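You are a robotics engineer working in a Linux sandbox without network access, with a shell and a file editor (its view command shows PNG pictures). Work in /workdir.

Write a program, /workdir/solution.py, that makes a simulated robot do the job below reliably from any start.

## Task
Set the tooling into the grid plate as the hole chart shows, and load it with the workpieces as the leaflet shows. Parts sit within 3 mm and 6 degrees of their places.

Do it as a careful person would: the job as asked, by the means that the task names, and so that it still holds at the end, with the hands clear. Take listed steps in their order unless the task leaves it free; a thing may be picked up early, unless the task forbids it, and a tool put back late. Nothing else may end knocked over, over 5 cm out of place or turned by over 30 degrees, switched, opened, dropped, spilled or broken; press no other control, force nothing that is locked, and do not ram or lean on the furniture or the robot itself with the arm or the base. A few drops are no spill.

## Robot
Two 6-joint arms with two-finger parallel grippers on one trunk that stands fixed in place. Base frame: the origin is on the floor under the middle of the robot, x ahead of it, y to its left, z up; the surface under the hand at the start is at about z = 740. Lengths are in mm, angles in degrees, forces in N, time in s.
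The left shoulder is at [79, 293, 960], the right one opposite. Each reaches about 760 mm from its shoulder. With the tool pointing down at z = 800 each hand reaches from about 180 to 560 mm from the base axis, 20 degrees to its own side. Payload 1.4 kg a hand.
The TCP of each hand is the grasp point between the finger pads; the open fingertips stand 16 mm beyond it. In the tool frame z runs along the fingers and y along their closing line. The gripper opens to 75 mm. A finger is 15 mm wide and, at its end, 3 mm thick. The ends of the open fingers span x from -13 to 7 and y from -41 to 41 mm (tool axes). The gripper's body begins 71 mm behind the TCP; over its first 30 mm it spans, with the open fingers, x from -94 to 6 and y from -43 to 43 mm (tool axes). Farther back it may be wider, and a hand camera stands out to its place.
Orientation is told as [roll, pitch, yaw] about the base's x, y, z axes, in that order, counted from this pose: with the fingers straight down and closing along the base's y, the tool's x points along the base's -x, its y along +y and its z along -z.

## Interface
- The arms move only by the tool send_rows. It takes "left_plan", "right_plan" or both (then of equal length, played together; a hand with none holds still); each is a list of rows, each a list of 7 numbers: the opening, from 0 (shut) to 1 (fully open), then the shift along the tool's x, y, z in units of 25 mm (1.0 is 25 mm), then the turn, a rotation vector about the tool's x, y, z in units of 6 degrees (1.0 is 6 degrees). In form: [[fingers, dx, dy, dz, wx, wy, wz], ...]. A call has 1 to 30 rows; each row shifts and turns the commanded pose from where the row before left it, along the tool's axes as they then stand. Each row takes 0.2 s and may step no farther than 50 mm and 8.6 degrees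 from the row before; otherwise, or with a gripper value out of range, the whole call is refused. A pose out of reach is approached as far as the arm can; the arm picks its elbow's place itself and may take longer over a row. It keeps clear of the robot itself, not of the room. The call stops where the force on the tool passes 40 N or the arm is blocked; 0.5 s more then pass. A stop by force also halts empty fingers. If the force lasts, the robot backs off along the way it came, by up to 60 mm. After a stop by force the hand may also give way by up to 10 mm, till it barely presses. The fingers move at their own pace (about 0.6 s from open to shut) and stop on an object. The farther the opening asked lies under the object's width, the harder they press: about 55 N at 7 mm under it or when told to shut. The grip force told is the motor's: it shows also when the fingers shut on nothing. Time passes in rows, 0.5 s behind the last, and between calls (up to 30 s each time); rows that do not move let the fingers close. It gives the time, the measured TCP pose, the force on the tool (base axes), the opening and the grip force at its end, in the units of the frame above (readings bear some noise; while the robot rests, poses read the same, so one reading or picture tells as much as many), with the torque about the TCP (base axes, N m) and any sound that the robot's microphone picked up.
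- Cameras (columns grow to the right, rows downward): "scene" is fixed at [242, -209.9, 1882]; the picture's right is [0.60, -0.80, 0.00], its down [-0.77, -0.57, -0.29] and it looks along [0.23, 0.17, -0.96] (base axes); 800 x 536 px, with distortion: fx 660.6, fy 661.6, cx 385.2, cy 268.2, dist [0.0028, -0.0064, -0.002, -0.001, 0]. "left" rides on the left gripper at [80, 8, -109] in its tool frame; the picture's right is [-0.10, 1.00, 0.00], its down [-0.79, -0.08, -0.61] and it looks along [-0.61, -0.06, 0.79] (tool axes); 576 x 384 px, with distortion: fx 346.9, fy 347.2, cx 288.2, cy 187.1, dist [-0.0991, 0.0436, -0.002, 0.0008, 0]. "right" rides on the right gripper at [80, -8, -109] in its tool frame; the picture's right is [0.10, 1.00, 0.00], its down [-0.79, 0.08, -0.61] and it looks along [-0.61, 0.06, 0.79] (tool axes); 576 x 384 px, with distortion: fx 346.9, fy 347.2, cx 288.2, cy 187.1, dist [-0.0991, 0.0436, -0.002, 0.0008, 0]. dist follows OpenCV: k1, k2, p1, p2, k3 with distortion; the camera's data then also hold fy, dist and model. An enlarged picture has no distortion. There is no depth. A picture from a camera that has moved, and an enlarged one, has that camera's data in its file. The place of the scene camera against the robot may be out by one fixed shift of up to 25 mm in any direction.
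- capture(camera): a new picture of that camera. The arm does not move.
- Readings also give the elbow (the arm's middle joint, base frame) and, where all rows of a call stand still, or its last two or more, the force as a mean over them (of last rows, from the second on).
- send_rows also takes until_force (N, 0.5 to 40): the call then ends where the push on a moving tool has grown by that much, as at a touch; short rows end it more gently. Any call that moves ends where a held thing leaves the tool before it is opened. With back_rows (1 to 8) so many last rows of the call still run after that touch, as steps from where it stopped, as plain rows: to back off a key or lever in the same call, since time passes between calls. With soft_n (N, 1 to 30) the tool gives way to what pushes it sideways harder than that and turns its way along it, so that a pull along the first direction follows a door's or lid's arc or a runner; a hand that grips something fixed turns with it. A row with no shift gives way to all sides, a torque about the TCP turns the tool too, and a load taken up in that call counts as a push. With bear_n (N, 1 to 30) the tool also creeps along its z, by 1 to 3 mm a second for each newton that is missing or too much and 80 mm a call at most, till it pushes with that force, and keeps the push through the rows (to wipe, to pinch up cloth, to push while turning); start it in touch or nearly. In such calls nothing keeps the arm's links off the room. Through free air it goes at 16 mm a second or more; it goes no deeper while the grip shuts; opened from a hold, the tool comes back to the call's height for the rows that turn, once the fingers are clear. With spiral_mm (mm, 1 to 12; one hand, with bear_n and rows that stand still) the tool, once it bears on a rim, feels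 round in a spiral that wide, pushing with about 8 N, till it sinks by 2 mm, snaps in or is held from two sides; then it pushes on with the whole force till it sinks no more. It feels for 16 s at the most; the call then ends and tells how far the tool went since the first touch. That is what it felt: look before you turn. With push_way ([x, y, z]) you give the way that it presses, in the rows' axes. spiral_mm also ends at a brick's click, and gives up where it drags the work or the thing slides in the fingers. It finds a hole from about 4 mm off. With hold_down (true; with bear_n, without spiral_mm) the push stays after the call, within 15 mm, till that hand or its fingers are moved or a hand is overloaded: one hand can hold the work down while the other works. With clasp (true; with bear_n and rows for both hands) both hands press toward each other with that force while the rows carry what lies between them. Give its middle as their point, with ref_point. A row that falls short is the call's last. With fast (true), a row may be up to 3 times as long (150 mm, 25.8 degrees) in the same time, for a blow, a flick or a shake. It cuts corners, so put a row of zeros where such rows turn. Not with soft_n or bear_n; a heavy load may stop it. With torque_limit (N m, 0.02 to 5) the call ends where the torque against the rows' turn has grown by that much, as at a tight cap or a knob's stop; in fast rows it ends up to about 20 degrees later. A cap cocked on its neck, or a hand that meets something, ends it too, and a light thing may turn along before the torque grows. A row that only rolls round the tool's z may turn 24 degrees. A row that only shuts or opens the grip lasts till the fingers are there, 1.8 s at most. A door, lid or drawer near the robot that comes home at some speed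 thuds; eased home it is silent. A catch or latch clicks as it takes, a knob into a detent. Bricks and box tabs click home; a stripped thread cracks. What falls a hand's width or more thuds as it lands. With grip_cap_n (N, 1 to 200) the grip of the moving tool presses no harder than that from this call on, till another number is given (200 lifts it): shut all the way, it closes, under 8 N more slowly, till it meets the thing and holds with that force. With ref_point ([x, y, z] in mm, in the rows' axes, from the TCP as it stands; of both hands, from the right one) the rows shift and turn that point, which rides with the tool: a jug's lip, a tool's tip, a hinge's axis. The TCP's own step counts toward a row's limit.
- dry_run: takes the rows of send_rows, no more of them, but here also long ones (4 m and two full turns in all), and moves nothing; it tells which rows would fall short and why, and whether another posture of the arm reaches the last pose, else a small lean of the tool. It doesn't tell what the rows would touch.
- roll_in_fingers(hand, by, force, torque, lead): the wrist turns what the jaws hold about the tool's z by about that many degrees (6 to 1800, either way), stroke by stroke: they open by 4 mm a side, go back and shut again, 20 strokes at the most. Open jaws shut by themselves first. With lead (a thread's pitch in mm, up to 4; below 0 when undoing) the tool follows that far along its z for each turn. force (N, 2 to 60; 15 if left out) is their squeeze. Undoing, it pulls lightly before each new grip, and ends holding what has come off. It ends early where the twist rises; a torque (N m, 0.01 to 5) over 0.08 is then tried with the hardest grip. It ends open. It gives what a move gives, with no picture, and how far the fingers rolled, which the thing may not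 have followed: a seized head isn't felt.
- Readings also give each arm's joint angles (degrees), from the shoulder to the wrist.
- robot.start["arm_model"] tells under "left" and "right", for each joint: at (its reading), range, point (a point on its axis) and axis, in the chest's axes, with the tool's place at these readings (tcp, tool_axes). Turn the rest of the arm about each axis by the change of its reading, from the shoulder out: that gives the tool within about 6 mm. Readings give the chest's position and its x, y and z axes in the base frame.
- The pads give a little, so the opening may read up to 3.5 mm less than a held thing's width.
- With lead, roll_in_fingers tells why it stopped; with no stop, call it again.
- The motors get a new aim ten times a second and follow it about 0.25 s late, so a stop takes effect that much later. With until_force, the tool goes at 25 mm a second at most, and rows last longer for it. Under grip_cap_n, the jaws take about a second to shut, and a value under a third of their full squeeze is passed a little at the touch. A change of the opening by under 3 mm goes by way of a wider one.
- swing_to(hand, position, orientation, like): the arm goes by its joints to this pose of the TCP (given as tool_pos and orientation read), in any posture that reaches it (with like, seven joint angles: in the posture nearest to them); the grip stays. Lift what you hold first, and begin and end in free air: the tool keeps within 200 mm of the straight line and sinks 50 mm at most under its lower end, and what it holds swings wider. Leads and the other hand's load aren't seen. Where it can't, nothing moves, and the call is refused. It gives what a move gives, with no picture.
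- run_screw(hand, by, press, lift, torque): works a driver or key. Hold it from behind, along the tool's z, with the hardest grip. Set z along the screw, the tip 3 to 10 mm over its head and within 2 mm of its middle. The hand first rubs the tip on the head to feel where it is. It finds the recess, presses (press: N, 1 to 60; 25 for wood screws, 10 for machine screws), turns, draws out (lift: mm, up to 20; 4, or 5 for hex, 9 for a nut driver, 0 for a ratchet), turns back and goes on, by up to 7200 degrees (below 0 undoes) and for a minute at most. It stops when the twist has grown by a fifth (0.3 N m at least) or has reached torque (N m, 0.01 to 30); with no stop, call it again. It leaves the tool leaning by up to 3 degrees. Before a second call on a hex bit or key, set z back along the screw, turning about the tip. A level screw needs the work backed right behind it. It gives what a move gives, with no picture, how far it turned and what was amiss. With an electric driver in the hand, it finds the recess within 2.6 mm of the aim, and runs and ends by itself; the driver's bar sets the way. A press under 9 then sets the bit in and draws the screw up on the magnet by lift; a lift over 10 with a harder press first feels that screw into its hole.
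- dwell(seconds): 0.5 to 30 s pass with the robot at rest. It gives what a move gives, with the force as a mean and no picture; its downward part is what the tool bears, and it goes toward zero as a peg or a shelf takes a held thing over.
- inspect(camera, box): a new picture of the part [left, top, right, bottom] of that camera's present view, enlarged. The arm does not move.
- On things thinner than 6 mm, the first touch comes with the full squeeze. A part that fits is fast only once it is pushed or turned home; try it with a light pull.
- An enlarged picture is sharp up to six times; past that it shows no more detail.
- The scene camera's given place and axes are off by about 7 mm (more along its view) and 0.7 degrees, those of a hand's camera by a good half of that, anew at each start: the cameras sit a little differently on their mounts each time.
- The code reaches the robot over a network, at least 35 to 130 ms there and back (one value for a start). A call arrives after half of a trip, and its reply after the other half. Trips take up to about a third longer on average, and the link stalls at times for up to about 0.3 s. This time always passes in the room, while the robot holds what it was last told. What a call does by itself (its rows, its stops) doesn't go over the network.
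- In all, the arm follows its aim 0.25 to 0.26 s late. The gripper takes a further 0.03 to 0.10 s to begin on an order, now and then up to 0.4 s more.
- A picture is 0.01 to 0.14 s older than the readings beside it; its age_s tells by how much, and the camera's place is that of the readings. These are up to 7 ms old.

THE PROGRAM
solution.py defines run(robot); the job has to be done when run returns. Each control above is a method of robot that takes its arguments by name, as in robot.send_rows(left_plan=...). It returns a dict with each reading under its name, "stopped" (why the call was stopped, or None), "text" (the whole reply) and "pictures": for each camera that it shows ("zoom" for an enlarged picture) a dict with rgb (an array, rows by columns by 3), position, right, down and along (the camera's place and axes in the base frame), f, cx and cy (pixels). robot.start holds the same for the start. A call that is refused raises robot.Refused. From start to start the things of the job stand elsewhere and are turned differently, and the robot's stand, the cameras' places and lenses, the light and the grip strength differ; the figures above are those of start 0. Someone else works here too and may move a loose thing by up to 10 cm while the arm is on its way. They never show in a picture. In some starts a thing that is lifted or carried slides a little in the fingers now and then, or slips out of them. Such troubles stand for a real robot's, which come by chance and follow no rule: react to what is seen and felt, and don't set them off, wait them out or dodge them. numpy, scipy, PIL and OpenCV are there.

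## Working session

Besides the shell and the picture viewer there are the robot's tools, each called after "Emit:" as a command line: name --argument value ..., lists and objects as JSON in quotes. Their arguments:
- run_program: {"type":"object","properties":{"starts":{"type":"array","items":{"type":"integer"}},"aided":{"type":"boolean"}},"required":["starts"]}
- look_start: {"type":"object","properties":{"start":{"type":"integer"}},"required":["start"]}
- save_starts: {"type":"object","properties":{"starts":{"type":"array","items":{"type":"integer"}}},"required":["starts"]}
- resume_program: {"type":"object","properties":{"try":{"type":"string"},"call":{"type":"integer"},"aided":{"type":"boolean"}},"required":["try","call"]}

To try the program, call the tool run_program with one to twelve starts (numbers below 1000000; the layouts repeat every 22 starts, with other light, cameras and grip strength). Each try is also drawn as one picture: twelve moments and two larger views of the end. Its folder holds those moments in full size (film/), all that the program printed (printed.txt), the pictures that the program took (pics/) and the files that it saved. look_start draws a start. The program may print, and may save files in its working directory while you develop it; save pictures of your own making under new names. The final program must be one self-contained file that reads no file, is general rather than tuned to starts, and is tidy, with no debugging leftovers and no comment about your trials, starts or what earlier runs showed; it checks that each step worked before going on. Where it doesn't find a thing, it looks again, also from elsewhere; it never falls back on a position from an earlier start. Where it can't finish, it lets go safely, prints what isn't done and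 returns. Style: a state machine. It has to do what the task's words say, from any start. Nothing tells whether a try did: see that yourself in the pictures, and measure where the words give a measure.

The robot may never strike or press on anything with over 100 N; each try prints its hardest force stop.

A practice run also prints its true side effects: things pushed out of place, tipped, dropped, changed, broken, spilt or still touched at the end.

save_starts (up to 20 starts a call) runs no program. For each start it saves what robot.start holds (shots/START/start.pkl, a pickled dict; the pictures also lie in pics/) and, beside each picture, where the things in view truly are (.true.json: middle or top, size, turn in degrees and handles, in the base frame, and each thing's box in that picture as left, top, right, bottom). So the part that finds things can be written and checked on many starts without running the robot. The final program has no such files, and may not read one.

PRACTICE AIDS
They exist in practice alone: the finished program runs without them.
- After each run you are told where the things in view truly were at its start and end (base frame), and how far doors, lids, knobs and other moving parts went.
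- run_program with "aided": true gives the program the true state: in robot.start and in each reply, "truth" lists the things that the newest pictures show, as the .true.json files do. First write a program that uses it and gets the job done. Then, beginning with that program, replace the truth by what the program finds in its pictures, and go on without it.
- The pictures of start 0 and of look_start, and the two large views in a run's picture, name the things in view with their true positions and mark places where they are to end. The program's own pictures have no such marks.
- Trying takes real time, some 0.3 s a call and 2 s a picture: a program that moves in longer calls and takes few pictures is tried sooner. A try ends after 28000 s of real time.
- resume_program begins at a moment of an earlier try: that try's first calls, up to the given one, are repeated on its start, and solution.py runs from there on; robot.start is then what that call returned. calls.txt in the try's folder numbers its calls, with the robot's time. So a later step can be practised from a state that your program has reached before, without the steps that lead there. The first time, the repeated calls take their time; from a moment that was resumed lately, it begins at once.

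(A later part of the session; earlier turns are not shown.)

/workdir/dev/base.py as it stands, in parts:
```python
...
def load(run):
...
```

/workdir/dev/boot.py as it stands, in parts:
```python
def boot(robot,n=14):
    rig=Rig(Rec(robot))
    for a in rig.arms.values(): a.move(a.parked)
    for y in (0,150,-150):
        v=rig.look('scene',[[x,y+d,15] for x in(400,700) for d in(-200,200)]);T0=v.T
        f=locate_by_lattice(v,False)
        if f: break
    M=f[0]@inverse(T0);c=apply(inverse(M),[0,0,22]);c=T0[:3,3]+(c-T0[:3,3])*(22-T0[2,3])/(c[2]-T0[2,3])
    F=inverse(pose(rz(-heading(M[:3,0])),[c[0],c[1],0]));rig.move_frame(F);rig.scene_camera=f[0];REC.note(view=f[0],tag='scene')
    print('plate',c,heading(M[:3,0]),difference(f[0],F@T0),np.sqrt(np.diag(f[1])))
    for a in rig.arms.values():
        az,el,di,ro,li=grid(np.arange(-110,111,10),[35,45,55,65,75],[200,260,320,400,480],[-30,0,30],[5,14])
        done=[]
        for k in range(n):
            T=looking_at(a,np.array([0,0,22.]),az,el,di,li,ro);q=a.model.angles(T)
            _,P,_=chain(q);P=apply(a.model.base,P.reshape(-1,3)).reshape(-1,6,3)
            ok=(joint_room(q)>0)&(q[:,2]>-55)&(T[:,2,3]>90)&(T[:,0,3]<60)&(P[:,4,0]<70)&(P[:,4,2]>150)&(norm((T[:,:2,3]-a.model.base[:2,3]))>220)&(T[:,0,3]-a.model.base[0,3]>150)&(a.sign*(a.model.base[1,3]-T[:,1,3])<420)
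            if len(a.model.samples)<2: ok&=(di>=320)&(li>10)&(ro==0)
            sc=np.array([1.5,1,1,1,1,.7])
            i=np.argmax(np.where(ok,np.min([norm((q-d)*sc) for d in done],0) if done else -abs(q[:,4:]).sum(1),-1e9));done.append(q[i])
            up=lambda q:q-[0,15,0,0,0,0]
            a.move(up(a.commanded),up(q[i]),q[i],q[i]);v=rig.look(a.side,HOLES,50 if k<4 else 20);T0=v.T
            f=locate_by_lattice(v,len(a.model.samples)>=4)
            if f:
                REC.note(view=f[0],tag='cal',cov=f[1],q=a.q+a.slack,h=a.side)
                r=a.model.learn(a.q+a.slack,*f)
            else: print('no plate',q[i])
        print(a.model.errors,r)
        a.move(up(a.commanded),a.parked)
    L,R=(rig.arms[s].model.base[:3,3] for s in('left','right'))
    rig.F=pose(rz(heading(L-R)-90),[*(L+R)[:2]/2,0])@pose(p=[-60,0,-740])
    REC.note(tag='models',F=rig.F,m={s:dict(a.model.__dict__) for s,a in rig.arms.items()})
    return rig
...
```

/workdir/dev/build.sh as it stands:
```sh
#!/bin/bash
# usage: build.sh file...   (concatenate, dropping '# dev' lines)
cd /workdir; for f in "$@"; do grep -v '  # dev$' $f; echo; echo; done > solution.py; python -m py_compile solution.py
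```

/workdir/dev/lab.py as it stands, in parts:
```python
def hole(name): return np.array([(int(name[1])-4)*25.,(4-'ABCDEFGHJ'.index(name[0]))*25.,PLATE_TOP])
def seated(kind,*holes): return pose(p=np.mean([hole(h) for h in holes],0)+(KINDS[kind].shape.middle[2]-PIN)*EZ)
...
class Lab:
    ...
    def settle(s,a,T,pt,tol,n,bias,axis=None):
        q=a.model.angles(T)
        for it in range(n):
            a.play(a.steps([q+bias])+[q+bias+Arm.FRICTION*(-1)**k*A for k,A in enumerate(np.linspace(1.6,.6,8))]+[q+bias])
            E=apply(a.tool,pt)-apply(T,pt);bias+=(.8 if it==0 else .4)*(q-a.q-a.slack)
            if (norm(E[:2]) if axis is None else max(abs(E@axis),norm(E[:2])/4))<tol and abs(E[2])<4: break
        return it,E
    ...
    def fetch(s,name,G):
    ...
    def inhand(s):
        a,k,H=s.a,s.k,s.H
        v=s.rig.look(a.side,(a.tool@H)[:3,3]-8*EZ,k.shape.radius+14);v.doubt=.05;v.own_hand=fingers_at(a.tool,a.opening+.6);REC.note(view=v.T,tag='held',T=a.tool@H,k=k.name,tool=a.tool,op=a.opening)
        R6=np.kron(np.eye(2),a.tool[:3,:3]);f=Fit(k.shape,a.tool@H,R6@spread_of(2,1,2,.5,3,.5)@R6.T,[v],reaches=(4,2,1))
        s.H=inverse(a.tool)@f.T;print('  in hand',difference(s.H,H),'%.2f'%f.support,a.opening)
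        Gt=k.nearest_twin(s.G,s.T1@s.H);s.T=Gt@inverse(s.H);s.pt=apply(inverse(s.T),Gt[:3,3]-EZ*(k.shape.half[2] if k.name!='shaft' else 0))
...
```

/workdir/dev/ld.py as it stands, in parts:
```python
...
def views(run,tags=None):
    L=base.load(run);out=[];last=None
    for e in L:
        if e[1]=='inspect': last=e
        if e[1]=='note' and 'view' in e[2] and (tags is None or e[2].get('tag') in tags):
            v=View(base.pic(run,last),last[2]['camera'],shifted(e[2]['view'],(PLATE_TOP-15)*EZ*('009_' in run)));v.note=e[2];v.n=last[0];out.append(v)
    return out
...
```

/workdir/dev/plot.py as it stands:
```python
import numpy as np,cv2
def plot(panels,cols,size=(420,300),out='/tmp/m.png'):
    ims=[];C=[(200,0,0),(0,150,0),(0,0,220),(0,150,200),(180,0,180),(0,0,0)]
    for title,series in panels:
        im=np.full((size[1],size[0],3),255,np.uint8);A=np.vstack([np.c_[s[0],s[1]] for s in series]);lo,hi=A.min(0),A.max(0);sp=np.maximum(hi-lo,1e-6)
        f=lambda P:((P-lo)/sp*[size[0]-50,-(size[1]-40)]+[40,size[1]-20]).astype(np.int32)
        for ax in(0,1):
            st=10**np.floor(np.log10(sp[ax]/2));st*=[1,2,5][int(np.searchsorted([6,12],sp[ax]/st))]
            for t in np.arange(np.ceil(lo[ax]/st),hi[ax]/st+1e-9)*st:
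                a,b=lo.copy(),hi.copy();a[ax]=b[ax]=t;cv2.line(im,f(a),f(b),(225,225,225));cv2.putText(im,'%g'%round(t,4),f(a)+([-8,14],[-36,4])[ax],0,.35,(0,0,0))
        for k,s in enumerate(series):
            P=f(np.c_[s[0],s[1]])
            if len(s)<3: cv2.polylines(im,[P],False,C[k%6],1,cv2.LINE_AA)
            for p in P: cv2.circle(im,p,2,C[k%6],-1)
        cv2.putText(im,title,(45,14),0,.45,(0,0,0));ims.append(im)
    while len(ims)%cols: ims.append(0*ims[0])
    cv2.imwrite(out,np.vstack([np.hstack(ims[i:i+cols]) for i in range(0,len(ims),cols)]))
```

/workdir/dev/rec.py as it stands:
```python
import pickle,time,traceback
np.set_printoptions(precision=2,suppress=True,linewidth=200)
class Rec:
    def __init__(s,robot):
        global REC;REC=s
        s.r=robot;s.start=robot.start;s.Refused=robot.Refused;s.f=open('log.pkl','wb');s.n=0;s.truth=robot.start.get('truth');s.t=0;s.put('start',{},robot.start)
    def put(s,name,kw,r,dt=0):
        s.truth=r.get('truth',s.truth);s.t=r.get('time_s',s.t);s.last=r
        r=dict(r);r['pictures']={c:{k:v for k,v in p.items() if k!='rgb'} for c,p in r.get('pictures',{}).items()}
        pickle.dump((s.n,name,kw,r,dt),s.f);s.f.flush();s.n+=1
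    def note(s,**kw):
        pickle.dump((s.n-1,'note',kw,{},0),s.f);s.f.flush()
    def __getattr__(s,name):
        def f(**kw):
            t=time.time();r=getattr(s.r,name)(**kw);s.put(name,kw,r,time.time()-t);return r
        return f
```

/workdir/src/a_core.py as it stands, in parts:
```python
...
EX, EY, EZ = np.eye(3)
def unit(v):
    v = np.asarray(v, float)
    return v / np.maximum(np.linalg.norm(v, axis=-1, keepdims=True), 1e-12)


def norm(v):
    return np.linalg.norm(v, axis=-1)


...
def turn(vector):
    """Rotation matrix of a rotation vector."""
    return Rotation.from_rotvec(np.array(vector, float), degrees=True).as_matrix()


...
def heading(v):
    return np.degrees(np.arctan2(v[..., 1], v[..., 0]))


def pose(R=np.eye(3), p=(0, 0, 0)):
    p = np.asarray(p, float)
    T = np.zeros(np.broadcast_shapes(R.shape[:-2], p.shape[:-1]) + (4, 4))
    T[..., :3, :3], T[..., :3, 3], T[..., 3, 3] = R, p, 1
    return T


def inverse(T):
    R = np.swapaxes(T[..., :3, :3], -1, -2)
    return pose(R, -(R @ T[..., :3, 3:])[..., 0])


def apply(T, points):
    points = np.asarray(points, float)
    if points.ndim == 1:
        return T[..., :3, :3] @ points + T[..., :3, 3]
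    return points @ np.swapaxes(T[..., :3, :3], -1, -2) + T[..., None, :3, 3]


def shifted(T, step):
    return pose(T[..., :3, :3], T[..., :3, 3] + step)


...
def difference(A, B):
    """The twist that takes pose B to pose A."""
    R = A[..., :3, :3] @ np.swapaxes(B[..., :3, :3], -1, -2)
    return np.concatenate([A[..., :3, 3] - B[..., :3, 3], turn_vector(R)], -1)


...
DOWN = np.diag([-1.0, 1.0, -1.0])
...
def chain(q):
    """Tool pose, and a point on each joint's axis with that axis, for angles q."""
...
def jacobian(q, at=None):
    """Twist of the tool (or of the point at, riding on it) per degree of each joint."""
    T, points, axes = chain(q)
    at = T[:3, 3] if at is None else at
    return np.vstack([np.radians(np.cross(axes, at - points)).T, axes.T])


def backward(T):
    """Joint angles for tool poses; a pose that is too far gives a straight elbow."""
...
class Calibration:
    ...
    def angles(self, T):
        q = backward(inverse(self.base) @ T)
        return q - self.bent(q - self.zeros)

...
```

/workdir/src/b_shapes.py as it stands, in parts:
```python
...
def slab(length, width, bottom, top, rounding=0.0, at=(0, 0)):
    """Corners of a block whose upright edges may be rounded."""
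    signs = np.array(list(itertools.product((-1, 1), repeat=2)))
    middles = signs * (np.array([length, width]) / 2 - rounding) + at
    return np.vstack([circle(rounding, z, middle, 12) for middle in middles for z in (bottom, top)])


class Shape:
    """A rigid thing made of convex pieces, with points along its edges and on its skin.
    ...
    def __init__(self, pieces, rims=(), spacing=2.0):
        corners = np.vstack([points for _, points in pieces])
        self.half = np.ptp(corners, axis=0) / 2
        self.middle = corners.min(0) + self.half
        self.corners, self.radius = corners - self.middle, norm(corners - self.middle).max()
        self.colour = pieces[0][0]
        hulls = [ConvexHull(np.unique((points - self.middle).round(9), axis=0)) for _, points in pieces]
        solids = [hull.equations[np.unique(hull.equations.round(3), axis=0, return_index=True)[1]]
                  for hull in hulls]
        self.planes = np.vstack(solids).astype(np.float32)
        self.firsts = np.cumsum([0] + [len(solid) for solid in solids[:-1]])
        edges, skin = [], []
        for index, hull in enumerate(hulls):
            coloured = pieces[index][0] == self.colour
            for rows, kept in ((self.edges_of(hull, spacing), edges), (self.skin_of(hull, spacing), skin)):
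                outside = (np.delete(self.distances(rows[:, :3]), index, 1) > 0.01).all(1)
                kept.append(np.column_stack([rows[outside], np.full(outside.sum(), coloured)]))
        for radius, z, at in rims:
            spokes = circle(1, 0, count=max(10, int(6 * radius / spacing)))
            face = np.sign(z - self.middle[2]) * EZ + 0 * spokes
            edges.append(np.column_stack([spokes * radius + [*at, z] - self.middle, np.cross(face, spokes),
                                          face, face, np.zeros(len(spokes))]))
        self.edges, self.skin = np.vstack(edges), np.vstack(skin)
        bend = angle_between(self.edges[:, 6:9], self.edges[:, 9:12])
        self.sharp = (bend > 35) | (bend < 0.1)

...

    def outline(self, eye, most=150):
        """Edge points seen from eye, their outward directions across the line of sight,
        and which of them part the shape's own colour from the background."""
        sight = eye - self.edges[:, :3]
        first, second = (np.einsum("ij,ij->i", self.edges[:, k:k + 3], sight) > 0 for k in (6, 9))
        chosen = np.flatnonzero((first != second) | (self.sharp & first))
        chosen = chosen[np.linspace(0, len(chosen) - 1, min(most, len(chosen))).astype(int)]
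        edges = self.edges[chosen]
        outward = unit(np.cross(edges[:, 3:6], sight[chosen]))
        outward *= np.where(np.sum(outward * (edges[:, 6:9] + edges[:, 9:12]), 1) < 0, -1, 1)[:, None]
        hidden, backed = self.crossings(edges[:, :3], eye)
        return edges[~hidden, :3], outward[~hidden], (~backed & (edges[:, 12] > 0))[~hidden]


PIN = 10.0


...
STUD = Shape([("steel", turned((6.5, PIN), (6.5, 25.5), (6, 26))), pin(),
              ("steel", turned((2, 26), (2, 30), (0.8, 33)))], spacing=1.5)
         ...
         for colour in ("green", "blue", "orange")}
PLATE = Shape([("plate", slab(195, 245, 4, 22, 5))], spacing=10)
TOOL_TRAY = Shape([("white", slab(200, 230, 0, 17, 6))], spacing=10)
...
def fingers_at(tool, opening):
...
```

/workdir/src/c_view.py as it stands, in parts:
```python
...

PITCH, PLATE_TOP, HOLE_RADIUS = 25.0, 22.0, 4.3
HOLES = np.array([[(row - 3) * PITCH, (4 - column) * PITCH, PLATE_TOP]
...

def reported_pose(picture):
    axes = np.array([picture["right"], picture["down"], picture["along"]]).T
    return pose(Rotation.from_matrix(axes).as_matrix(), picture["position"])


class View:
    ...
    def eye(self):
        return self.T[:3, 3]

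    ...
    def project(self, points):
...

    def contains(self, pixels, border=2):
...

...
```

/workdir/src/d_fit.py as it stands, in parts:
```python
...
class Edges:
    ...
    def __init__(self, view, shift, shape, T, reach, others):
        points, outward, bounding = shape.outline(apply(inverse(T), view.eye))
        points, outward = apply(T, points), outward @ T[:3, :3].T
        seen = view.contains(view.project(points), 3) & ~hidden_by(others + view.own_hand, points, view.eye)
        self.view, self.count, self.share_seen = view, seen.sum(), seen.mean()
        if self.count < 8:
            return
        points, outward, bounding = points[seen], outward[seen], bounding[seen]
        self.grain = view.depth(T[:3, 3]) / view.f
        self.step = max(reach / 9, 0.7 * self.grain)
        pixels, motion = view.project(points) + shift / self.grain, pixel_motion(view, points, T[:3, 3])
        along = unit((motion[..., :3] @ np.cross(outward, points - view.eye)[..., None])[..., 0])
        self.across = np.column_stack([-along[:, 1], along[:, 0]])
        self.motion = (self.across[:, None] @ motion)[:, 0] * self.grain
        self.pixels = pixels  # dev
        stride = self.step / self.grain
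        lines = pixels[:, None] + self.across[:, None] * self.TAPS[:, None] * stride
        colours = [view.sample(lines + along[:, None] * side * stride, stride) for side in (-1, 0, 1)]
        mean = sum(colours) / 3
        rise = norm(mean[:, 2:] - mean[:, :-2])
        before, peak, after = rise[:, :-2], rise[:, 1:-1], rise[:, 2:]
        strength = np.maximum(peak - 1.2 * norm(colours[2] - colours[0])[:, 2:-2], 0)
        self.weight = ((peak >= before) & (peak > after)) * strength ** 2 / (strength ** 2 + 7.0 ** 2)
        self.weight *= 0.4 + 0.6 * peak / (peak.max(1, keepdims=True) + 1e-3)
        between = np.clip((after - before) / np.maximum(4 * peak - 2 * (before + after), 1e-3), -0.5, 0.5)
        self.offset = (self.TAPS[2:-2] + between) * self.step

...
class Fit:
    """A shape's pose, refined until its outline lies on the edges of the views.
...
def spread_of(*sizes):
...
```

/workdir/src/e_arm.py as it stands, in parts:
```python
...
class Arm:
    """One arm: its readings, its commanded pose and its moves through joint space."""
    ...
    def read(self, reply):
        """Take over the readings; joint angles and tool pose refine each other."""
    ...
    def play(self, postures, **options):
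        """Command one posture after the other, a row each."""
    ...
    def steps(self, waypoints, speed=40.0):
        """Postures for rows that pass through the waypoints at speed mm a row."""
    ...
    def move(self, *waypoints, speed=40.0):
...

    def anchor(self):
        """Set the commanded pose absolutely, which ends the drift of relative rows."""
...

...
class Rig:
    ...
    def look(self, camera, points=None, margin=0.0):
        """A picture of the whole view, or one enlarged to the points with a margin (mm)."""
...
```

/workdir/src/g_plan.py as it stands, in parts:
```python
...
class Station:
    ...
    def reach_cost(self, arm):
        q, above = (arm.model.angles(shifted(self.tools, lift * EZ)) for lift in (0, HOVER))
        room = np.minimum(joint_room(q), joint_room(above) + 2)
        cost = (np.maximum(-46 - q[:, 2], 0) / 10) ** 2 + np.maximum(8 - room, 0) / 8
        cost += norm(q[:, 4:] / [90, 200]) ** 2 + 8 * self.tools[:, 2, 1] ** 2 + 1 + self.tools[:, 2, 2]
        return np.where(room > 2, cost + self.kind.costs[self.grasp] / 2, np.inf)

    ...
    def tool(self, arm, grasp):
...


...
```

View /tmp/m.png

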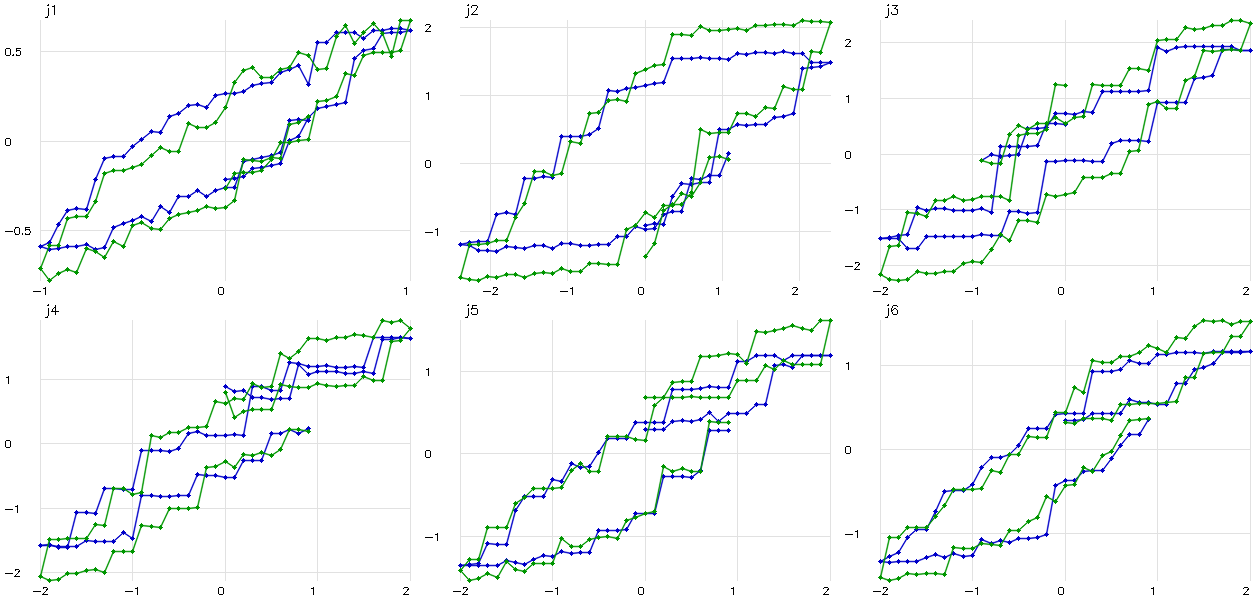

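```bash
cd /workdir && python - <<'E'
s=open('src/b_shapes.py').read()
s=s.replace('''    def outline(self, eye, most=150):''','''    def outline(self, eye, most=150, wanted=True):''')
s=s.replace("chosen = np.flatnonzero((first != second) | (self.sharp & first))","chosen = np.flatnonzero(wanted & ((first != second) | (self.sharp & first)))")
s=s.replace('''PIN = 10.0
''','''PIN, PITCH, PLATE_TOP = 10.0, 25.0, 22.0
HOLES = np.array([[(row - 3) * PITCH, (4 - column) * PITCH, PLATE_TOP]
                  for row in range(7) for column in range(9)])
''')
s=s.replace('''PLATE = Shape([("plate", slab(195, 245, 4, 22, 5))], spacing=10)''','''PLATE = Shape([("plate", slab(195, 245, 4, PLATE_TOP, 5))], [(4.3, PLATE_TOP, at) for at in HOLES[:, :2]], spacing=20)''')
s=s.replace("count=max(10, int(6 * radius / spacing))","count=max(16, int(6 * radius / spacing))")
open('src/b_shapes.py','w').write(s)
s=open('src/c_view.py').read()
a=s.index('PITCH, PLATE_TOP');b=s.index('def reported_pose')
s=s[:a]+'\n'+s[b:]
open('src/c_view.py','w').write(s)
s=open('src/d_fit.py').read()
s=s.replace('''        points, outward, bounding = shape.outline(apply(inverse(T), view.eye))
''','''        inside = view.contains(view.project(apply(T, shape.edges[:, :3])), 3)
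        points, outward, bounding = shape.outline(apply(inverse(T), view.eye), wanted=inside)
''').replace("seen = view.contains(view.project(points), 3) & ~hidden_by","seen = ~hidden_by").replace("self.view, self.count, self.share_seen = view, seen.sum(), seen.mean()","self.view, self.count = view, seen.sum()")
open('src/d_fit.py','w').write(s)
E
cat > dev/a9.py <<'E'
import sys;sys.path[:0]=['dev']
from ld import *
def register(v,others):
    T0=pose(p=PLATE.middle);v.doubt=.01
    f=Fit(PLATE,T0,spread_of(1,1,1,.15,.15,.15),[v],others,reaches=(3,1.5,.8));M=T0@inverse(f.T);v.T=M@v.T;return M,f
for run in sys.argv[1:]:
    V=views(run,('hover','peck'));out=[]
    for pair in zip(V[::2],V[1::2]):
        own,ob=sorted(pair,key=lambda v:not v.note['own']);n=own.note;T=n['T'];Fi=fingers_at(n['tool'],n['op']+.6);tip=lambda T:apply(T,[0,0,-16.5])
        M,f1=register(own,Fi+[(STUD,T)]);M2,f2=register(ob,Fi+[(STUD,T)]);own.doubt=ob.doubt=.1
        f=Fit(STUD,M@T,spread_of(1.5,1.5,1.5,1,1,.1),[own,ob],Fi,reaches=(3,1.5,.8))
        out.append(np.r_[n['E'],tip(M@T)-tip(T),tip(M2@T)-tip(T),tip(f.T)-tip(M@T),f1.support,f2.support,f.support])
    out=np.array(out);print(run,'E | own reg | obs reg | joint-own');print(out.mean(0));print(out.std(0))
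E
python dev/a9.py runs/013_start{10,12,2}; python - <<'E'
import sys;sys.path[:0]=['dev']
from ld import *
import re
for s in(17,39,14):
    L=[e for e in base.load(f'runs/011_start{s}') if e[1] in('send_rows','swing_to')]
    k=max(i for i,e in enumerate(L[:-12]) if e[1]=='swing_to' and e[2]['hand']=='right')
    o=np.array([60,-300,959.9]);P=lambda p,r:pose(Rotation.from_euler('xyz',r,degrees=True).as_matrix()@DOWN,np.array(p)-o)
    C=P(L[k][2]['position'],L[k][2]['orientation'])
    for e in L[k+1:k+8]:
        for r in e[2]['right_plan']: C=C@pose(turn(np.array(r[4:])*6),np.array(r[1:4])*25)
        T=P(e[3]['right_tool_pos'],e[3]['right_orientation']);q=backward(T);J=jacobian(q)
        tau=np.degrees(J[:3].T@e[3]['right_ft_force'])/1000+J[3:].T@e[3]['right_torque']
        if e[3]['right_ft_force'][2]>3: print(s,np.array(e[3]['right_ft_force']),(q-backward(C))[1:4],tau[1:4])
E
```

```text
runs/013_start10 E | own reg | obs reg | joint-own
[ 2.21  0.63 17.51 -0.05 -0.87  0.14 -0.61  0.2  -0.66  0.42  0.16 -0.5   0.85  0.81  0.64]
[1.33 0.7  1.91 0.34 0.83 0.3  0.25 0.23 0.08 0.02 0.02 0.04 0.01 0.01 0.02]
runs/013_start12 E | own reg | obs reg | joint-own
[ 2.06 -1.28 18.31 -0.44 -0.4   0.29  0.52 -1.08 -0.52  0.36 -0.26 -0.46  0.85  0.78  0.65]
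[1.66 0.85 1.1  0.44 0.81 0.15 0.23 0.23 0.1  0.04 0.04 0.08 0.   0.01 0.01]
runs/013_start2 E | own reg | obs reg | joint-own
[ 3.46  0.53 17.69  0.19 -0.75  0.47 -0.72  0.36 -1.04  0.5   0.09 -0.66  0.84  0.8   0.62]
[1.57 0.81 1.1  0.14 0.74 0.15 0.27 0.24 0.07 0.2  0.51 0.04 0.   0.02 0.03]
17 [-1.   0.1  7.8] [-1.35 -0.64  1.66] [-1.82 -0.72  0.29]
17 [-2.9  0.  13.2] [-2.34 -0.77  2.78] [-2.99 -0.91  0.61]
17 [-3.8  1.5 18.2] [-3.32 -0.87  3.86] [-4.02 -1.01  0.97]
17 [-7.3  3.  29.3] [-5.26 -1.11  6.05] [-6.24 -1.06  1.85]
39 [-1.7 -0.2  6.9] [-1.36 -0.67  1.81] [-1.51 -0.41  0.38]
39 [-3.1  0.7 13.1] [-2.33 -0.82  2.94] [-2.88 -0.68  0.72]
39 [-4.   1.7 19.1] [-3.33 -0.93  4.05] [-4.23 -1.05  1.01]
39 [-6.6  5.1 29.1] [-5.25 -1.06  6.19] [-6.07 -0.8   1.98]
14 [ 0.2 -1.5  3.1] [-0.7  -0.44  0.78] [-0.97 -0.85 -0.19]
14 [-1.2  0.9  7.7] [-1.62 -0.61  1.86] [-1.65 -0.44  0.45]
14 [-2.5  0.1 14.4] [-2.56 -0.7   2.85] [-3.31 -1.17  0.6 ]
14 [-2.8  2.6 17.1] [-3.51 -0.82  3.94] [-3.71 -0.9   0.98]
14 [-4.6  3.5 29.4] [-5.29 -1.31  6.46] [-6.52 -1.83  1.54]
```

```bash
cd /workdir
sed -i 's/cost = (np.maximum(-46 - q\[:, 2\], 0) \/ 10) \*\* 2/cost = (np.maximum(-15 - q[:, 2], 0) \/ 20) ** 2/' src/g_plan.py && grep -n "15 - q" src/g_plan.py
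python - <<'E'
s=open('/workdir/dev/boot.py').read()
s=s.replace("        print(a.model.errors,r)\n","").replace("    print('plate',c,heading(M[:3,0]),difference(f[0],F@T0),np.sqrt(np.diag(f[1])))\n","")
open('/workdir/dev/boot.py','w').write(s)
E
cat > dev/ins.py <<'E'
KJ=np.radians([80,75,80,12,10,10])
class Ins:
    def __init__(s,L,X): s.L=L;s.a=L.a;s.X=X;s.M=np.eye(4)
    def axes(s):
        n=s.a.model.base[:3,:3]@chain(s.a.q)[2][1];n=unit(n*[1,1,0]);return np.array([np.cross(n,EZ),n,EZ])
    def loc(s): return s.axes()@(apply(s.M@s.a.tool,s.L.pt)-s.X)
    def tilt(s): return s.axes()@(s.M@s.a.tool@s.L.H)[:3,2]*57.3
    def sight(s):
        a,L=s.a,s.L;v=L.rig.look(a.side,s.X,38);v.doubt=.01;T0=pose(p=PLATE.middle)
        f=Fit(PLATE,T0,spread_of(1,1,1,.15,.15,.15),[v],fingers_at(a.tool,a.opening+.6)+[(L.k.shape,a.tool@L.H)],reaches=(4,2,1));s.M=T0@inverse(f.T)
        return s.loc()
    def align(s,lat,tol=.3):
        a=s.a;last=0;log=[]
        for it in range(8):
            e=lat-s.sight()[1];log.append(e)
            if abs(e)<tol: break
            d=np.degrees(e/norm(a.reading[:2,3]));c=a.commanded
            c[0]=c[0]+.8*d if np.sign(d)==last else a.q[0]+np.sign(d)*.3+d
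            last=np.sign(d);a.play([(a.commanded+c)/2,c])
        return np.array(log)
    def glide(s,T0,moves,forces,ff=.8,extra=0):
        """moves: rows of u,z,tilt from T0; forces: rows of u,z"""
        a=s.a;u,n,_=s.axes();c=apply(T0,s.L.pt);moves=np.array(moves,float)
        Q=a.model.angles(np.array([pose(turn(n*t),c+u*du+EZ*dz)@shifted(T0,-c) for du,dz,t in moves]))-a.slack
        J=np.degrees(jacobian(a.q,apply(a.reading,s.L.pt))[:3])/1000;F=np.array(forces,float)@np.array([u,EZ])@a.model.base[:3,:3]
        fr=np.clip((Q[-1]-Q[0])/.2,-1,1)*B*[0,1,1,1,0,0]*ff
        P=Q+F@J/KJ+fr+extra;a.play(a.steps([P[0]])[:-1]+list(P))
E
cat > dev/e10.py <<'E'
def run(robot):
    L=Lab(robot);rng=np.random.default_rng(int(abs(robot.start['left_tool_pos'][0])*10));hn=rng.choice(['E3','D5','F6']);X=hole(hn)
    if not L.fetch('stud',seated('stud',hn)): return
    a=L.a;I=Ins(L,X);ls=np.linspace
    for rep in range(4):
     for tilt,N in itertools.product((0,6,12),(2,5)):
      try:
        u,n,_=I.axes();lat=rng.uniform(-1.2,1.2);c=apply(L.T,L.pt);T=pose(turn(-n*tilt),X+u*5+6*EZ)@shifted(L.T,-c)
        a.move(a.model.angles(shifted(T,12*EZ)),speed=10);a.anchor();L.settle(a,T,L.pt,9,1,np.zeros(6));al=I.align(lat);out=[I.loc()]
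        I.glide(a.tool,ls([0,0,0],[5-out[0][0],-out[0][2],0],4),ls([0,0],[0,-1],4));out.append(I.sight());T0=a.tool;d=out[-1]
        I.glide(T0,ls([0,-d[2],0],[-d[0]-3,-d[2],0],10),ls([0,-N],[-.5*N,-N],10));out.append(I.sight());F=I.axes()@a.force;T0=a.tool;d=out[-1];t=I.tilt()[0]
        if norm(d[:2])<1.5:
            I.glide(T0,ls([0,0,0],[0,-3,-t],10),ls([-2,-4],[0,-5],10),extra=Arm.FRICTION*(-1)**np.arange(10)[:,None]);out.append(I.loc());T0=a.tool;t2=I.tilt()[0]
            I.glide(T0,ls([0,0,-t2],[0,-10-out[-1][2],-t2],8),ls([0,-5],[0,-5],8),extra=Arm.FRICTION*(-1)**np.arange(8)[:,None]);out.append(I.loc())
        REC.note(tag='try',tilt=tilt,N=N,lat=lat,al=al,out=np.array(out),F=F,t=t,q=a.q,end=I.tilt())
        I.glide(a.tool,ls([0,0,0],[0,18-out[-1][2],0],8),np.zeros((8,2)))
      except Stopped as e: print('STOP',e);a.move(a.commanded-[0,5,0,0,0,0])
     L.inhand()
E
dev/build.sh src/[a-g]_*.py dev/rec.py dev/boot.py dev/lab.py dev/ins.py dev/e10.py
```

```text
99:        cost = (np.maximum(-15 - q[:, 2], 0) / 20) ** 2 + np.maximum(8 - room, 0) / 8
```

Emit:
run_program --starts '[10,12,2]' --aided true

```text
start 10: the program ran to its end; ended at 649 s after 485 calls; force stops 0; side effects: fx stud0 is still touched; picture: runs/014_start10/film.png
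truly, at the start (base frame, mm): vee block middle [470.0, 338.0, 758.0], turned 21.0 degrees; vee block middle [667.0, 15.0, 758.0], turned -172.0 degrees; stepped shaft middle [330.0, -358.0, 752.0], turned -146.0 degrees; support stud middle [335.0, 60.0, 756.0], turned 112.0 degrees; support stud middle [401.0, -35.0, 756.0], turned 174.0 degrees; support stud middle [627.0, 3.0, 756.0], turned -11.0 degrees; support stud middle [417.0, 298.0, 756.0], turned -64.0 degrees; blank nameplate middle [530.0, -442.0, 761.0], turned -90.0 degrees; ring mandrel middle [653.0, 232.0, 757.0], turned -132.0 degrees; brass bearing ring middle [405.0, -485.0, 747.0], turned 148.0 degrees; ring mandrel middle [297.0, -113.0, 757.0], turned 82.0 degrees; black bearing ring middle [379.0, -85.0, 747.0], turned -37.0 degrees; knob nest middle [250.0, 43.0, 752.0], turned -81.0 degrees; green knob middle [655.0, -369.0, 750.0], turned 49.0 degrees; blue knob middle [588.0, -529.0, 750.0], turned 53.0 degrees; orange knob middle [653.0, -561.0, 750.0], turned 143.0 degrees
truly, at the end (base frame, mm): vee block middle [470.0, 338.0, 758.0], turned 21.0 degrees; vee block middle [667.0, 15.0, 758.0], turned -172.0 degrees; stepped shaft middle [330.0, -358.0, 752.0], turned -146.0 degrees; support stud middle [553.0, -106.0, 791.0], turned 71.0 degrees; support stud middle [401.0, -35.0, 756.0], turned 174.0 degrees; support stud middle [627.0, 3.0, 756.0], turned -11.0 degrees; support stud middle [417.0, 298.0, 756.0], turned -64.0 degrees; blank nameplate middle [530.0, -442.0, 761.0], turned -90.0 degrees; ring mandrel middle [653.0, 232.0, 757.0], turned -132.0 degrees; brass bearing ring middle [405.0, -485.0, 747.0], turned 148.0 degrees; ring mandrel middle [297.0, -113.0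, 757.0], turned 82.0 degrees; black bearing ring middle [379.0, -85.0, 747.0], turned -37.0 degrees; knob nest middle [250.0, 43.0, 752.0], turned -81.0 degrees; green knob middle [655.0, -369.0, 750.0], turned 49.0 degrees; blue knob middle [588.0, -529.0, 750.0], turned 53.0 degrees; orange knob middle [653.0, -561.0, 750.0], turned 143.0 degrees
 measured stud [-196.04  189.87   17.49] [-1.36  4.76  1.49] 0.77
  right tilt 30.0 q [ 22.  51. -11. -69.  -3.  -5.] cost 0.6 0.3
  at [2.29 2.29 0.82] opening 11.6 13
  in hand [-0.34 -0.61  0.3   0.45  0.68 -0.27] 0.71 11.6
  in hand [-0.08  0.01 -0.07 -0.26 -0.3   0.16] 0.75 11.6
  in hand [-0.    0.   -0.1  -0.03  0.28  0.02] 0.74 11.6
  in hand [-0.09  0.    0.05  0.01 -0.36 -0.01] 0.75 11.6
  in hand [ 0.03  0.01 -0.17  0.01 -0.4  -0.01] 0.70 11.6

start 12: the program ran to its end; ended at 612 s after 449 calls; force stops 0; side effects: fx stud2 is still touched; picture: runs/014_start12/film.png
truly, at the start (base frame, mm): vee block middle [660.0, 343.0, 758.0], turned 153.0 degrees; vee block middle [602.0, 540.0, 758.0], turned 36.0 degrees; stepped shaft middle [481.0, -364.0, 752.0], turned -12.0 degrees; support stud middle [305.0, 345.0, 756.0], turned -58.0 degrees; support stud middle [652.0, 163.0, 756.0], turned 169.0 degrees; support stud middle [507.0, 495.0, 756.0], turned -42.0 degrees; support stud middle [444.0, 202.0, 756.0], turned 87.0 degrees; blank nameplate middle [555.0, -223.0, 761.0], turned -83.0 degrees; ring mandrel middle [528.0, 554.0, 757.0], turned -45.0 degrees; brass bearing ring middle [654.0, -222.0, 759.0], turned 156.0 degrees; ring mandrel middle [375.0, 202.0, 757.0], turned 167.0 degrees; black bearing ring middle [459.0, -70.0, 758.0], turned -2.0 degrees;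 knob nest middle [353.0, 72.0, 752.0], turned 58.0 degrees; green knob middle [372.0, -79.0, 750.0], turned 131.0 degrees; blue knob middle [632.0, -168.0, 762.0], turned -139.0 degrees; orange knob middle [401.0, -193.0, 750.0], turned -10.0 degrees
truly, at the end (base frame, mm): vee block middle [660.0, 343.0, 758.0], turned 153.0 degrees; vee block middle [602.0, 540.0, 758.0], turned 36.0 degrees; stepped shaft middle [481.0, -364.0, 752.0], turned -12.0 degrees; support stud middle [305.0, 345.0, 756.0], turned -58.0 degrees; support stud middle [652.0, 163.0, 756.0], turned 169.0 degrees; support stud middle [553.0, 96.0, 791.0], turned -75.0 degrees; support stud middle [444.0, 202.0, 756.0], turned 87.0 degrees; blank nameplate middle [555.0, -223.0, 761.0], turned -83.0 degrees; ring mandrel middle [528.0, 554.0, 757.0], turned -45.0 degrees; brass bearing ring middle [654.0, -222.0, 759.0], turned 156.0 degrees; ring mandrel middle [375.0, 202.0, 757.0], turned 167.0 degrees; black bearing ring middle [459.0, -70.0, 758.0], turned -2.0 degrees; knob nest middle [353.0, 72.0, 752.0], turned 58.0 degrees; green knob middle [372.0, -79.0, 750.0], turned 131.0 degrees; blue knob middle [632.0, -168.0, 762.0], turned -139.0 degrees; orange knob middle [401.0, -193.0, 750.0], turned -10.0 degrees
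no plate [ 42.16  66.45 -54.18 -33.05   0.44  58.54]
 measured stud [-23.62 426.35  17.78] [ 15.09 -10.65   1.78] 0.78
  left tilt 30.0 q [-23.  53. -14. -66.   3.   7.] cost 0.6 0.3
  at [ 0.87 -0.77 -0.37] opening 11.5 13
  in hand [ 0.16  0.36 -0.01 -0.18  0.61  0.1 ] 0.71 11.5
  in hand [ 0.02 -0.   -0.07  0.2  -0.85 -0.13] 0.75 11.5
  in hand [ 0.08  0.01 -0.07  0.02 -0.49 -0.02] 0.70 11.5
  in hand [-0.01 -0.    0.05  0.   -0.46 -0.01] 0.73 11.5
  in hand [-0.02 -0.01 -0.01  0.03 -0.14 -0.03] 0.75 11.5

start 2: the program ran to its end; ended at 592 s after 481 calls; force stops 0; side effects: fx stud0 is still touched; picture: runs/014_start2/film.png
truly, at the start (base frame, mm): vee block middle [474.0, 247.0, 758.0], turned 171.0 degrees; vee block middle [590.0, 241.0, 758.0], turned -124.0 degrees; stepped shaft middle [615.0, -439.0, 764.0], turned -83.0 degrees; support stud middle [372.0, -268.0, 756.0], turned -135.0 degrees; support stud middle [320.0, 0.0, 756.0], turned 173.0 degrees; support stud middle [527.0, 245.0, 756.0], turned 164.0 degrees; support stud middle [379.0, 105.0, 756.0], turned 56.0 degrees; blank nameplate middle [555.0, -541.0, 761.0], turned -83.0 degrees; ring mandrel middle [317.0, -137.0, 757.0], turned -71.0 degrees; brass bearing ring middle [449.0, -589.0, 754.0], turned -81.0 degrees; ring mandrel middle [643.0, -190.0, 757.0], turned -168.0 degrees; black bearing ring middle [387.0, -186.0, 747.0], turned -14.0 degrees; knob nest middle [487.0, -19.0, 759.0], turned -92.0 degrees; green knob middle [389.0, -465.0, 750.0], turned -113.0 degrees; blue knob middle [387.0, -525.0, 750.0], turned -47.0 degrees; orange knob middle [642.0, -308.0, 750.0], turned -78.0 degrees
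truly, at the end (base frame, mm): vee block middle [474.0, 247.0, 758.0], turned 171.0 degrees; vee block middle [590.0, 241.0, 758.0], turned -124.0 degrees; stepped shaft middle [615.0, -439.0, 764.0], turned -83.0 degrees; support stud middle [553.0, -206.0, 791.0], turned -114.0 degrees; support stud middle [320.0, 0.0, 756.0], turned 173.0 degrees; support stud middle [527.0, 245.0, 756.0], turned 164.0 degrees; support stud middle [379.0, 105.0, 756.0], turned 56.0 degrees; blank nameplate middle [555.0, -541.0, 761.0], turned -83.0 degrees; ring mandrel middle [317.0, -137.0, 757.0], turned -71.0 degrees; brass bearing ring middle [449.0, -589.0, 754.0], turned -81.0 degrees; ring mandrel middle [643.0, -190.0, 757.0], turned -168.0 degrees; black bearing ring middle [387.0, -186.0, 747.0], turned -14.0 degrees; knob nest middle [487.0, -19.0, 759.0], turned -92.0 degrees; green knob middle [389.0, -465.0, 750.0], turned -113.0 degrees; blue knob middle [387.0, -525.0, 750.0], turned -47.0 degrees; orange knob middle [642.0, -308.0, 750.0], turned -78.0 degrees
 measured stud [-157.74  -37.78   17.29] [12.09  9.13  1.29] 0.76
  right tilt 24.0 q [ 10.  51. -12. -60.   4.   4.] cost 0.5 0.3
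  at [ 2.83  1.2  -0.34] opening 11.5 13
  in hand [-0.28  0.34  0.46  0.14  0.87 -0.04] 0.67 11.5
  in hand [-0.13  0.    0.08 -0.16 -0.    0.11] 0.69 11.5
  in hand [ 0.06 -0.01 -0.28 -0.02 -0.18  0.01] 0.72 11.3
  in hand [-0.14  0.01 -0.14  0.02 -0.04 -0.  ] 0.69 11.5
  in hand [-0.08 -0.01  0.09 -0.04  0.14  0.04] 0.69 11.5
```

```bash
cd /workdir && cat > dev/a10.py <<'E'
import sys,glob;sys.path[:0]=['dev']
from base import *
np.set_printoptions(precision=1)
N=[dict(e[2],r=r[-2:]) for r in glob.glob(f'runs/{sys.argv[1]}_*') for e in load(r) if e[1]=='note' and e[2].get('tag')=='try']
print('align its',np.bincount([len(n['al']) for n in N]))
for n in sorted(N,key=lambda n:(n['tilt'],n['N'],abs(n['out'][1,1]))): o=n['out'];print(n['tilt'],n['N'],n['r'],'%.1f'%o[0,1],o[1],o[2],o[3:,2])
E
python dev/a10.py 014 | tr -s ' '
```

```text
align its [ 0 21 7 7 12 5 3 1 16]
0 2 12 -0.1 [ 6.6 -0.1 0.4] [-1.1 0.2 -2.5] [-9.6 -9.9]
0 2 t2 0.2 [-0.2 -0.2 -0.7] [-1. -0.2 -5.4] [-9.7 -9.2]
0 2 10 -0.2 [ 2.1 -0.2 0.5] [-1. -0.2 -1.8] [ -9.4 -10.1]
0 2 t2 0.3 [2.1 0.3 0.4] [-0.9 0.2 -1.6] [-9.2 -9.6]
0 2 t2 0.4 [5.6 0.4 0.3] [1.5 0.4 0.2] []
0 2 12 0.4 [1.6 0.4 0.5] [-1.2 0.2 -1.5] [-8.7 -9.5]
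0 2 t2 -0.3 [ 5.9 -0.8 0.5] [-0.9 -0.3 -1.2] [-9. -9.9]
0 2 12 1.0 [0.5 1. 0.4] [-1.2 0.2 -6.6] [-10. -9.5]
0 2 10 -1.0 [ 4.1 -1. 0.4] [ 1.9 -1.1 0.4] []
0 2 10 1.2 [4.9 1.1 0.5] [1.9 1. 0.4] []
0 2 10 1.2 [5.2 1.1 0.5] [1.5 1.1 0.4] []
0 2 12 -1.6 [ 4.5 -1.5 0.5] [ 1. -1.4 0.5] []
0 5 12 0.0 [ 4.4 -0.1 0.5] [ 1.9 -0.1 0.5] []
0 5 t2 0.0 [4.3 0.1 0.4] [-1.2 -0.3 -2.6] [-8.1 -8.4]
0 5 t2 -0.5 [-0.4 -0.2 -5.8] [-0.9 -0.3 -9.6] [-9.5 -9.4]
0 5 12 0.2 [3.1 0.2 0.4] [-1.3 0.3 -1.9] [-8.8 -8.8]
0 5 t2 0.2 [5.8 0.2 0.5] [-1. 0. -2.8] [-9. -9.4]
0 5 10 0.4 [3.3 0.4 0.4] [-1.2 -0.1 -2.3] [-8.4 -8.7]
0 5 12 0.5 [2.1 0.5 0.5] [1.5 0.5 0.5] []
0 5 10 0.7 [4.7 0.7 0.7] [-1.2 -0.2 -3.3] [-8.4 -8.7]
0 5 10 -0.9 [ 4.4 -0.9 0.5] [-1.2 -0.2 -2.3] [-8.4 -8.6]
0 5 t2 -0.9 [ 0.1 -0.9 -0.3] [-1.2 -0.4 -9.1] [-8.5 -8.8]
0 5 10 1.1 [3.8 1. 0.4] [-1.1 -0.3 -1.7] [-8.7 -9.7]
0 5 12 -1.2 [ 1.5 -1.3 0.5] [ 1. -1.3 0.5] []
6 2 10 -0.0 [7.1 0. 0.6] [-0.8 -0.2 -2.3] [-9.6 -9.8]
6 2 t2 -0.1 [-0.3 -0.1 -6.6] [-0.3 -0.2 -7.1] [-9.5 -9.3]
6 2 12 0.3 [5.6 0.3 0.6] [-1. 0.2 -1.8] [-9.5 -9.9]
6 2 12 0.4 [-0.3 0.3 -1.1] [-0.8 0.2 -4.2] [ -9.8 -10.1]
6 2 t2 -0.4 [ 5.5 -0.3 0.5] [ 1.6 -0.4 0. ] []
6 2 10 -0.6 [ 4.3 -0.5 0.5] [-0.8 -0.2 -1.7] [-9.6 -9.7]
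6 2 10 -0.5 [ 3.9 -0.5 0.4] [ 1. -0.6 0.1] [ -9.4 -10. ]
6 2 t2 -0.8 [ 5.3 -0.8 0.6] [ 0.9 -0.8 0. ] [ -9.2 -10. ]
6 2 t2 0.8 [5. 0.8 0.4] [-0.6 -0.2 -1.9] [-9.4 -9.7]
6 2 10 -0.7 [ 2.9 -0.9 0.4] [-0.9 -0.2 -1.6] [-8.1 -9.7]
6 2 12 -1.2 [ 4.9 -1.1 0.6] [-0.8 -0.2 -1.7] [-10. -10.]
6 2 12 -1.7 [ 2.3 -1.7 0.5] [-0.9 -1.3 -0.1] []
6 5 10 0.2 [3. 0.2 0.3] [-0.9 -0.3 -2.8] [-8.5 -9. ]
6 5 t2 -0.3 [ 4.4 -0.3 0.3] [ 1.9 -0.3 -0.1] []
6 5 12 -0.3 [ 4.5 -0.3 0.5] [-1. 0.2 -3. ] [-8.6 -8.8]
6 5 t2 -0.6 [-0.4 -0.4 -5.8] [-0.3 -0.4 -9. ] [-8.9 -8.8]
6 5 12 -0.4 [ 4.3 -0.4 0.5] [-1.2 0.2 -2.2] [-8.6 -8.7]
6 5 12 0.4 [4.9 0.4 0.6] [-1.1 0.2 -1.6] [-8.4 -9. ]
6 5 10 -0.4 [ 3.5 -0.4 0.4] [-1. -0.2 -2.4] [-8.3 -8.7]
6 5 t2 -0.6 [ 4.7 -0.6 0.4] [-0.9 -0.3 -2.2] [-8. -8.7]
6 5 10 0.6 [4. 0.6 0.4] [-0.7 -0.2 -4. ] [-8.5 -8.6]
6 5 10 -0.6 [ 4.7 -0.7 0.5] [ 1.1 -0.7 0.1] [-8. -8.8]
6 5 t2 -0.8 [ 5.1 -0.8 0.5] [-0.8 -0.3 -1.5] [-8.8 -9. ]
6 5 12 -1.2 [ 3.9 -1.2 0.5] [-1. 0.2 -3.1] [-8.5 -8.7]
12 2 12 -0.1 [ 0.1 0. -5.3] [-0. 0.2 -5.4] [-10.1 -9.3]
12 2 12 0.1 [5. 0.1 0.6] [-0.6 0.2 -2.6] [-9.3 -9.8]
12 2 10 0.2 [ 0.2 0.1 -4.8] [ 0.1 -0. -5. ] [-10.5 -9.8]
12 2 t2 -0.7 [ 0.2 -0.3 -4.7] [ 0.2 -0.3 -4.9] [-9.7 -9.3]
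12 2 t2 0.4 [4.2 0.3 0.3] [-0.2 0.1 -3. ] [-9.4 -9.4]
12 2 12 -0.3 [ 4.9 -0.4 0.6] [-0.5 0.2 -2.7] [-10. -9.6]
12 2 12 0.7 [3.2 0.6 0.4] [-0.8 0.2 -1.7] [-9.4 -9.9]
12 2 t2 1.0 [3.1 0.7 0.1] [-0.3 -0.1 -2.3] [ -9.3 -10.1]
12 2 t2 -0.9 [ 3.3 -0.8 0.3] [-0.3 -0.3 -2.4] [-8.5 -9.7]
12 2 10 0.8 [5.3 0.9 0.6] [-0.4 -0.3 -2.7] [ -7.5 -10.1]
12 2 10 1.3 [3.6 1.2 0.5] [-0.5 -0.2 -2.4] [-9.4 -9.5]
12 2 10 -1.4 [ 4.9 -1.3 0.6] [-0.3 -0.2 -2.2] [ -8.6 -10.1]
12 5 12 0.0 [-0. -0. -5.1] [-0.1 0.1 -5.9] [-8.6 -8.7]
12 5 t2 0.1 [ 0.1 0.1 -4.4] [ 0.2 -0.2 -6. ] [-9.1 -9. ]
12 5 t2 0.3 [ 0.2 0.1 -4.8] [ 0.2 -0.1 -6. ] [-8.8 -9.2]
12 5 12 -0.1 [ 2.9 -0.1 0.2] [-0.6 0.3 -3.4] [-9.5 -9.2]
12 5 10 0.5 [3.3 0.3 0.2] [-0.4 -0.2 -3. ] [-8.1 -9.2]
12 5 10 0.4 [3.9 0.3 0.4] [-0.6 -0.2 -2.8] [-8. -9.1]
12 5 12 0.3 [3.3 0.3 0.3] [-0.5 0.2 -2.6] [-8.6 -8.9]
12 5 10 -0.4 [ 5. -0.4 0.6] [-0.5 -0.2 -3.2] [-8.7 -8.6]
12 5 t2 -0.4 [ 2.8 -0.4 -0. ] [-0.2 -0.3 -3.1] [-9. -9.]
12 5 12 -0.6 [ 1.3 -0.5 -0.2] [-0.2 0.2 -4.9] [-9.1 -8.6]
12 5 10 -0.6 [ 3.7 -0.6 0.4] [-0.5 -0.3 -2.8] [-7.2 -8.7]
12 5 t2 -1.1 [ 4. -1.1 0.3] [-0.2 -0.4 -3.5] [-7.1 -9.2]
```

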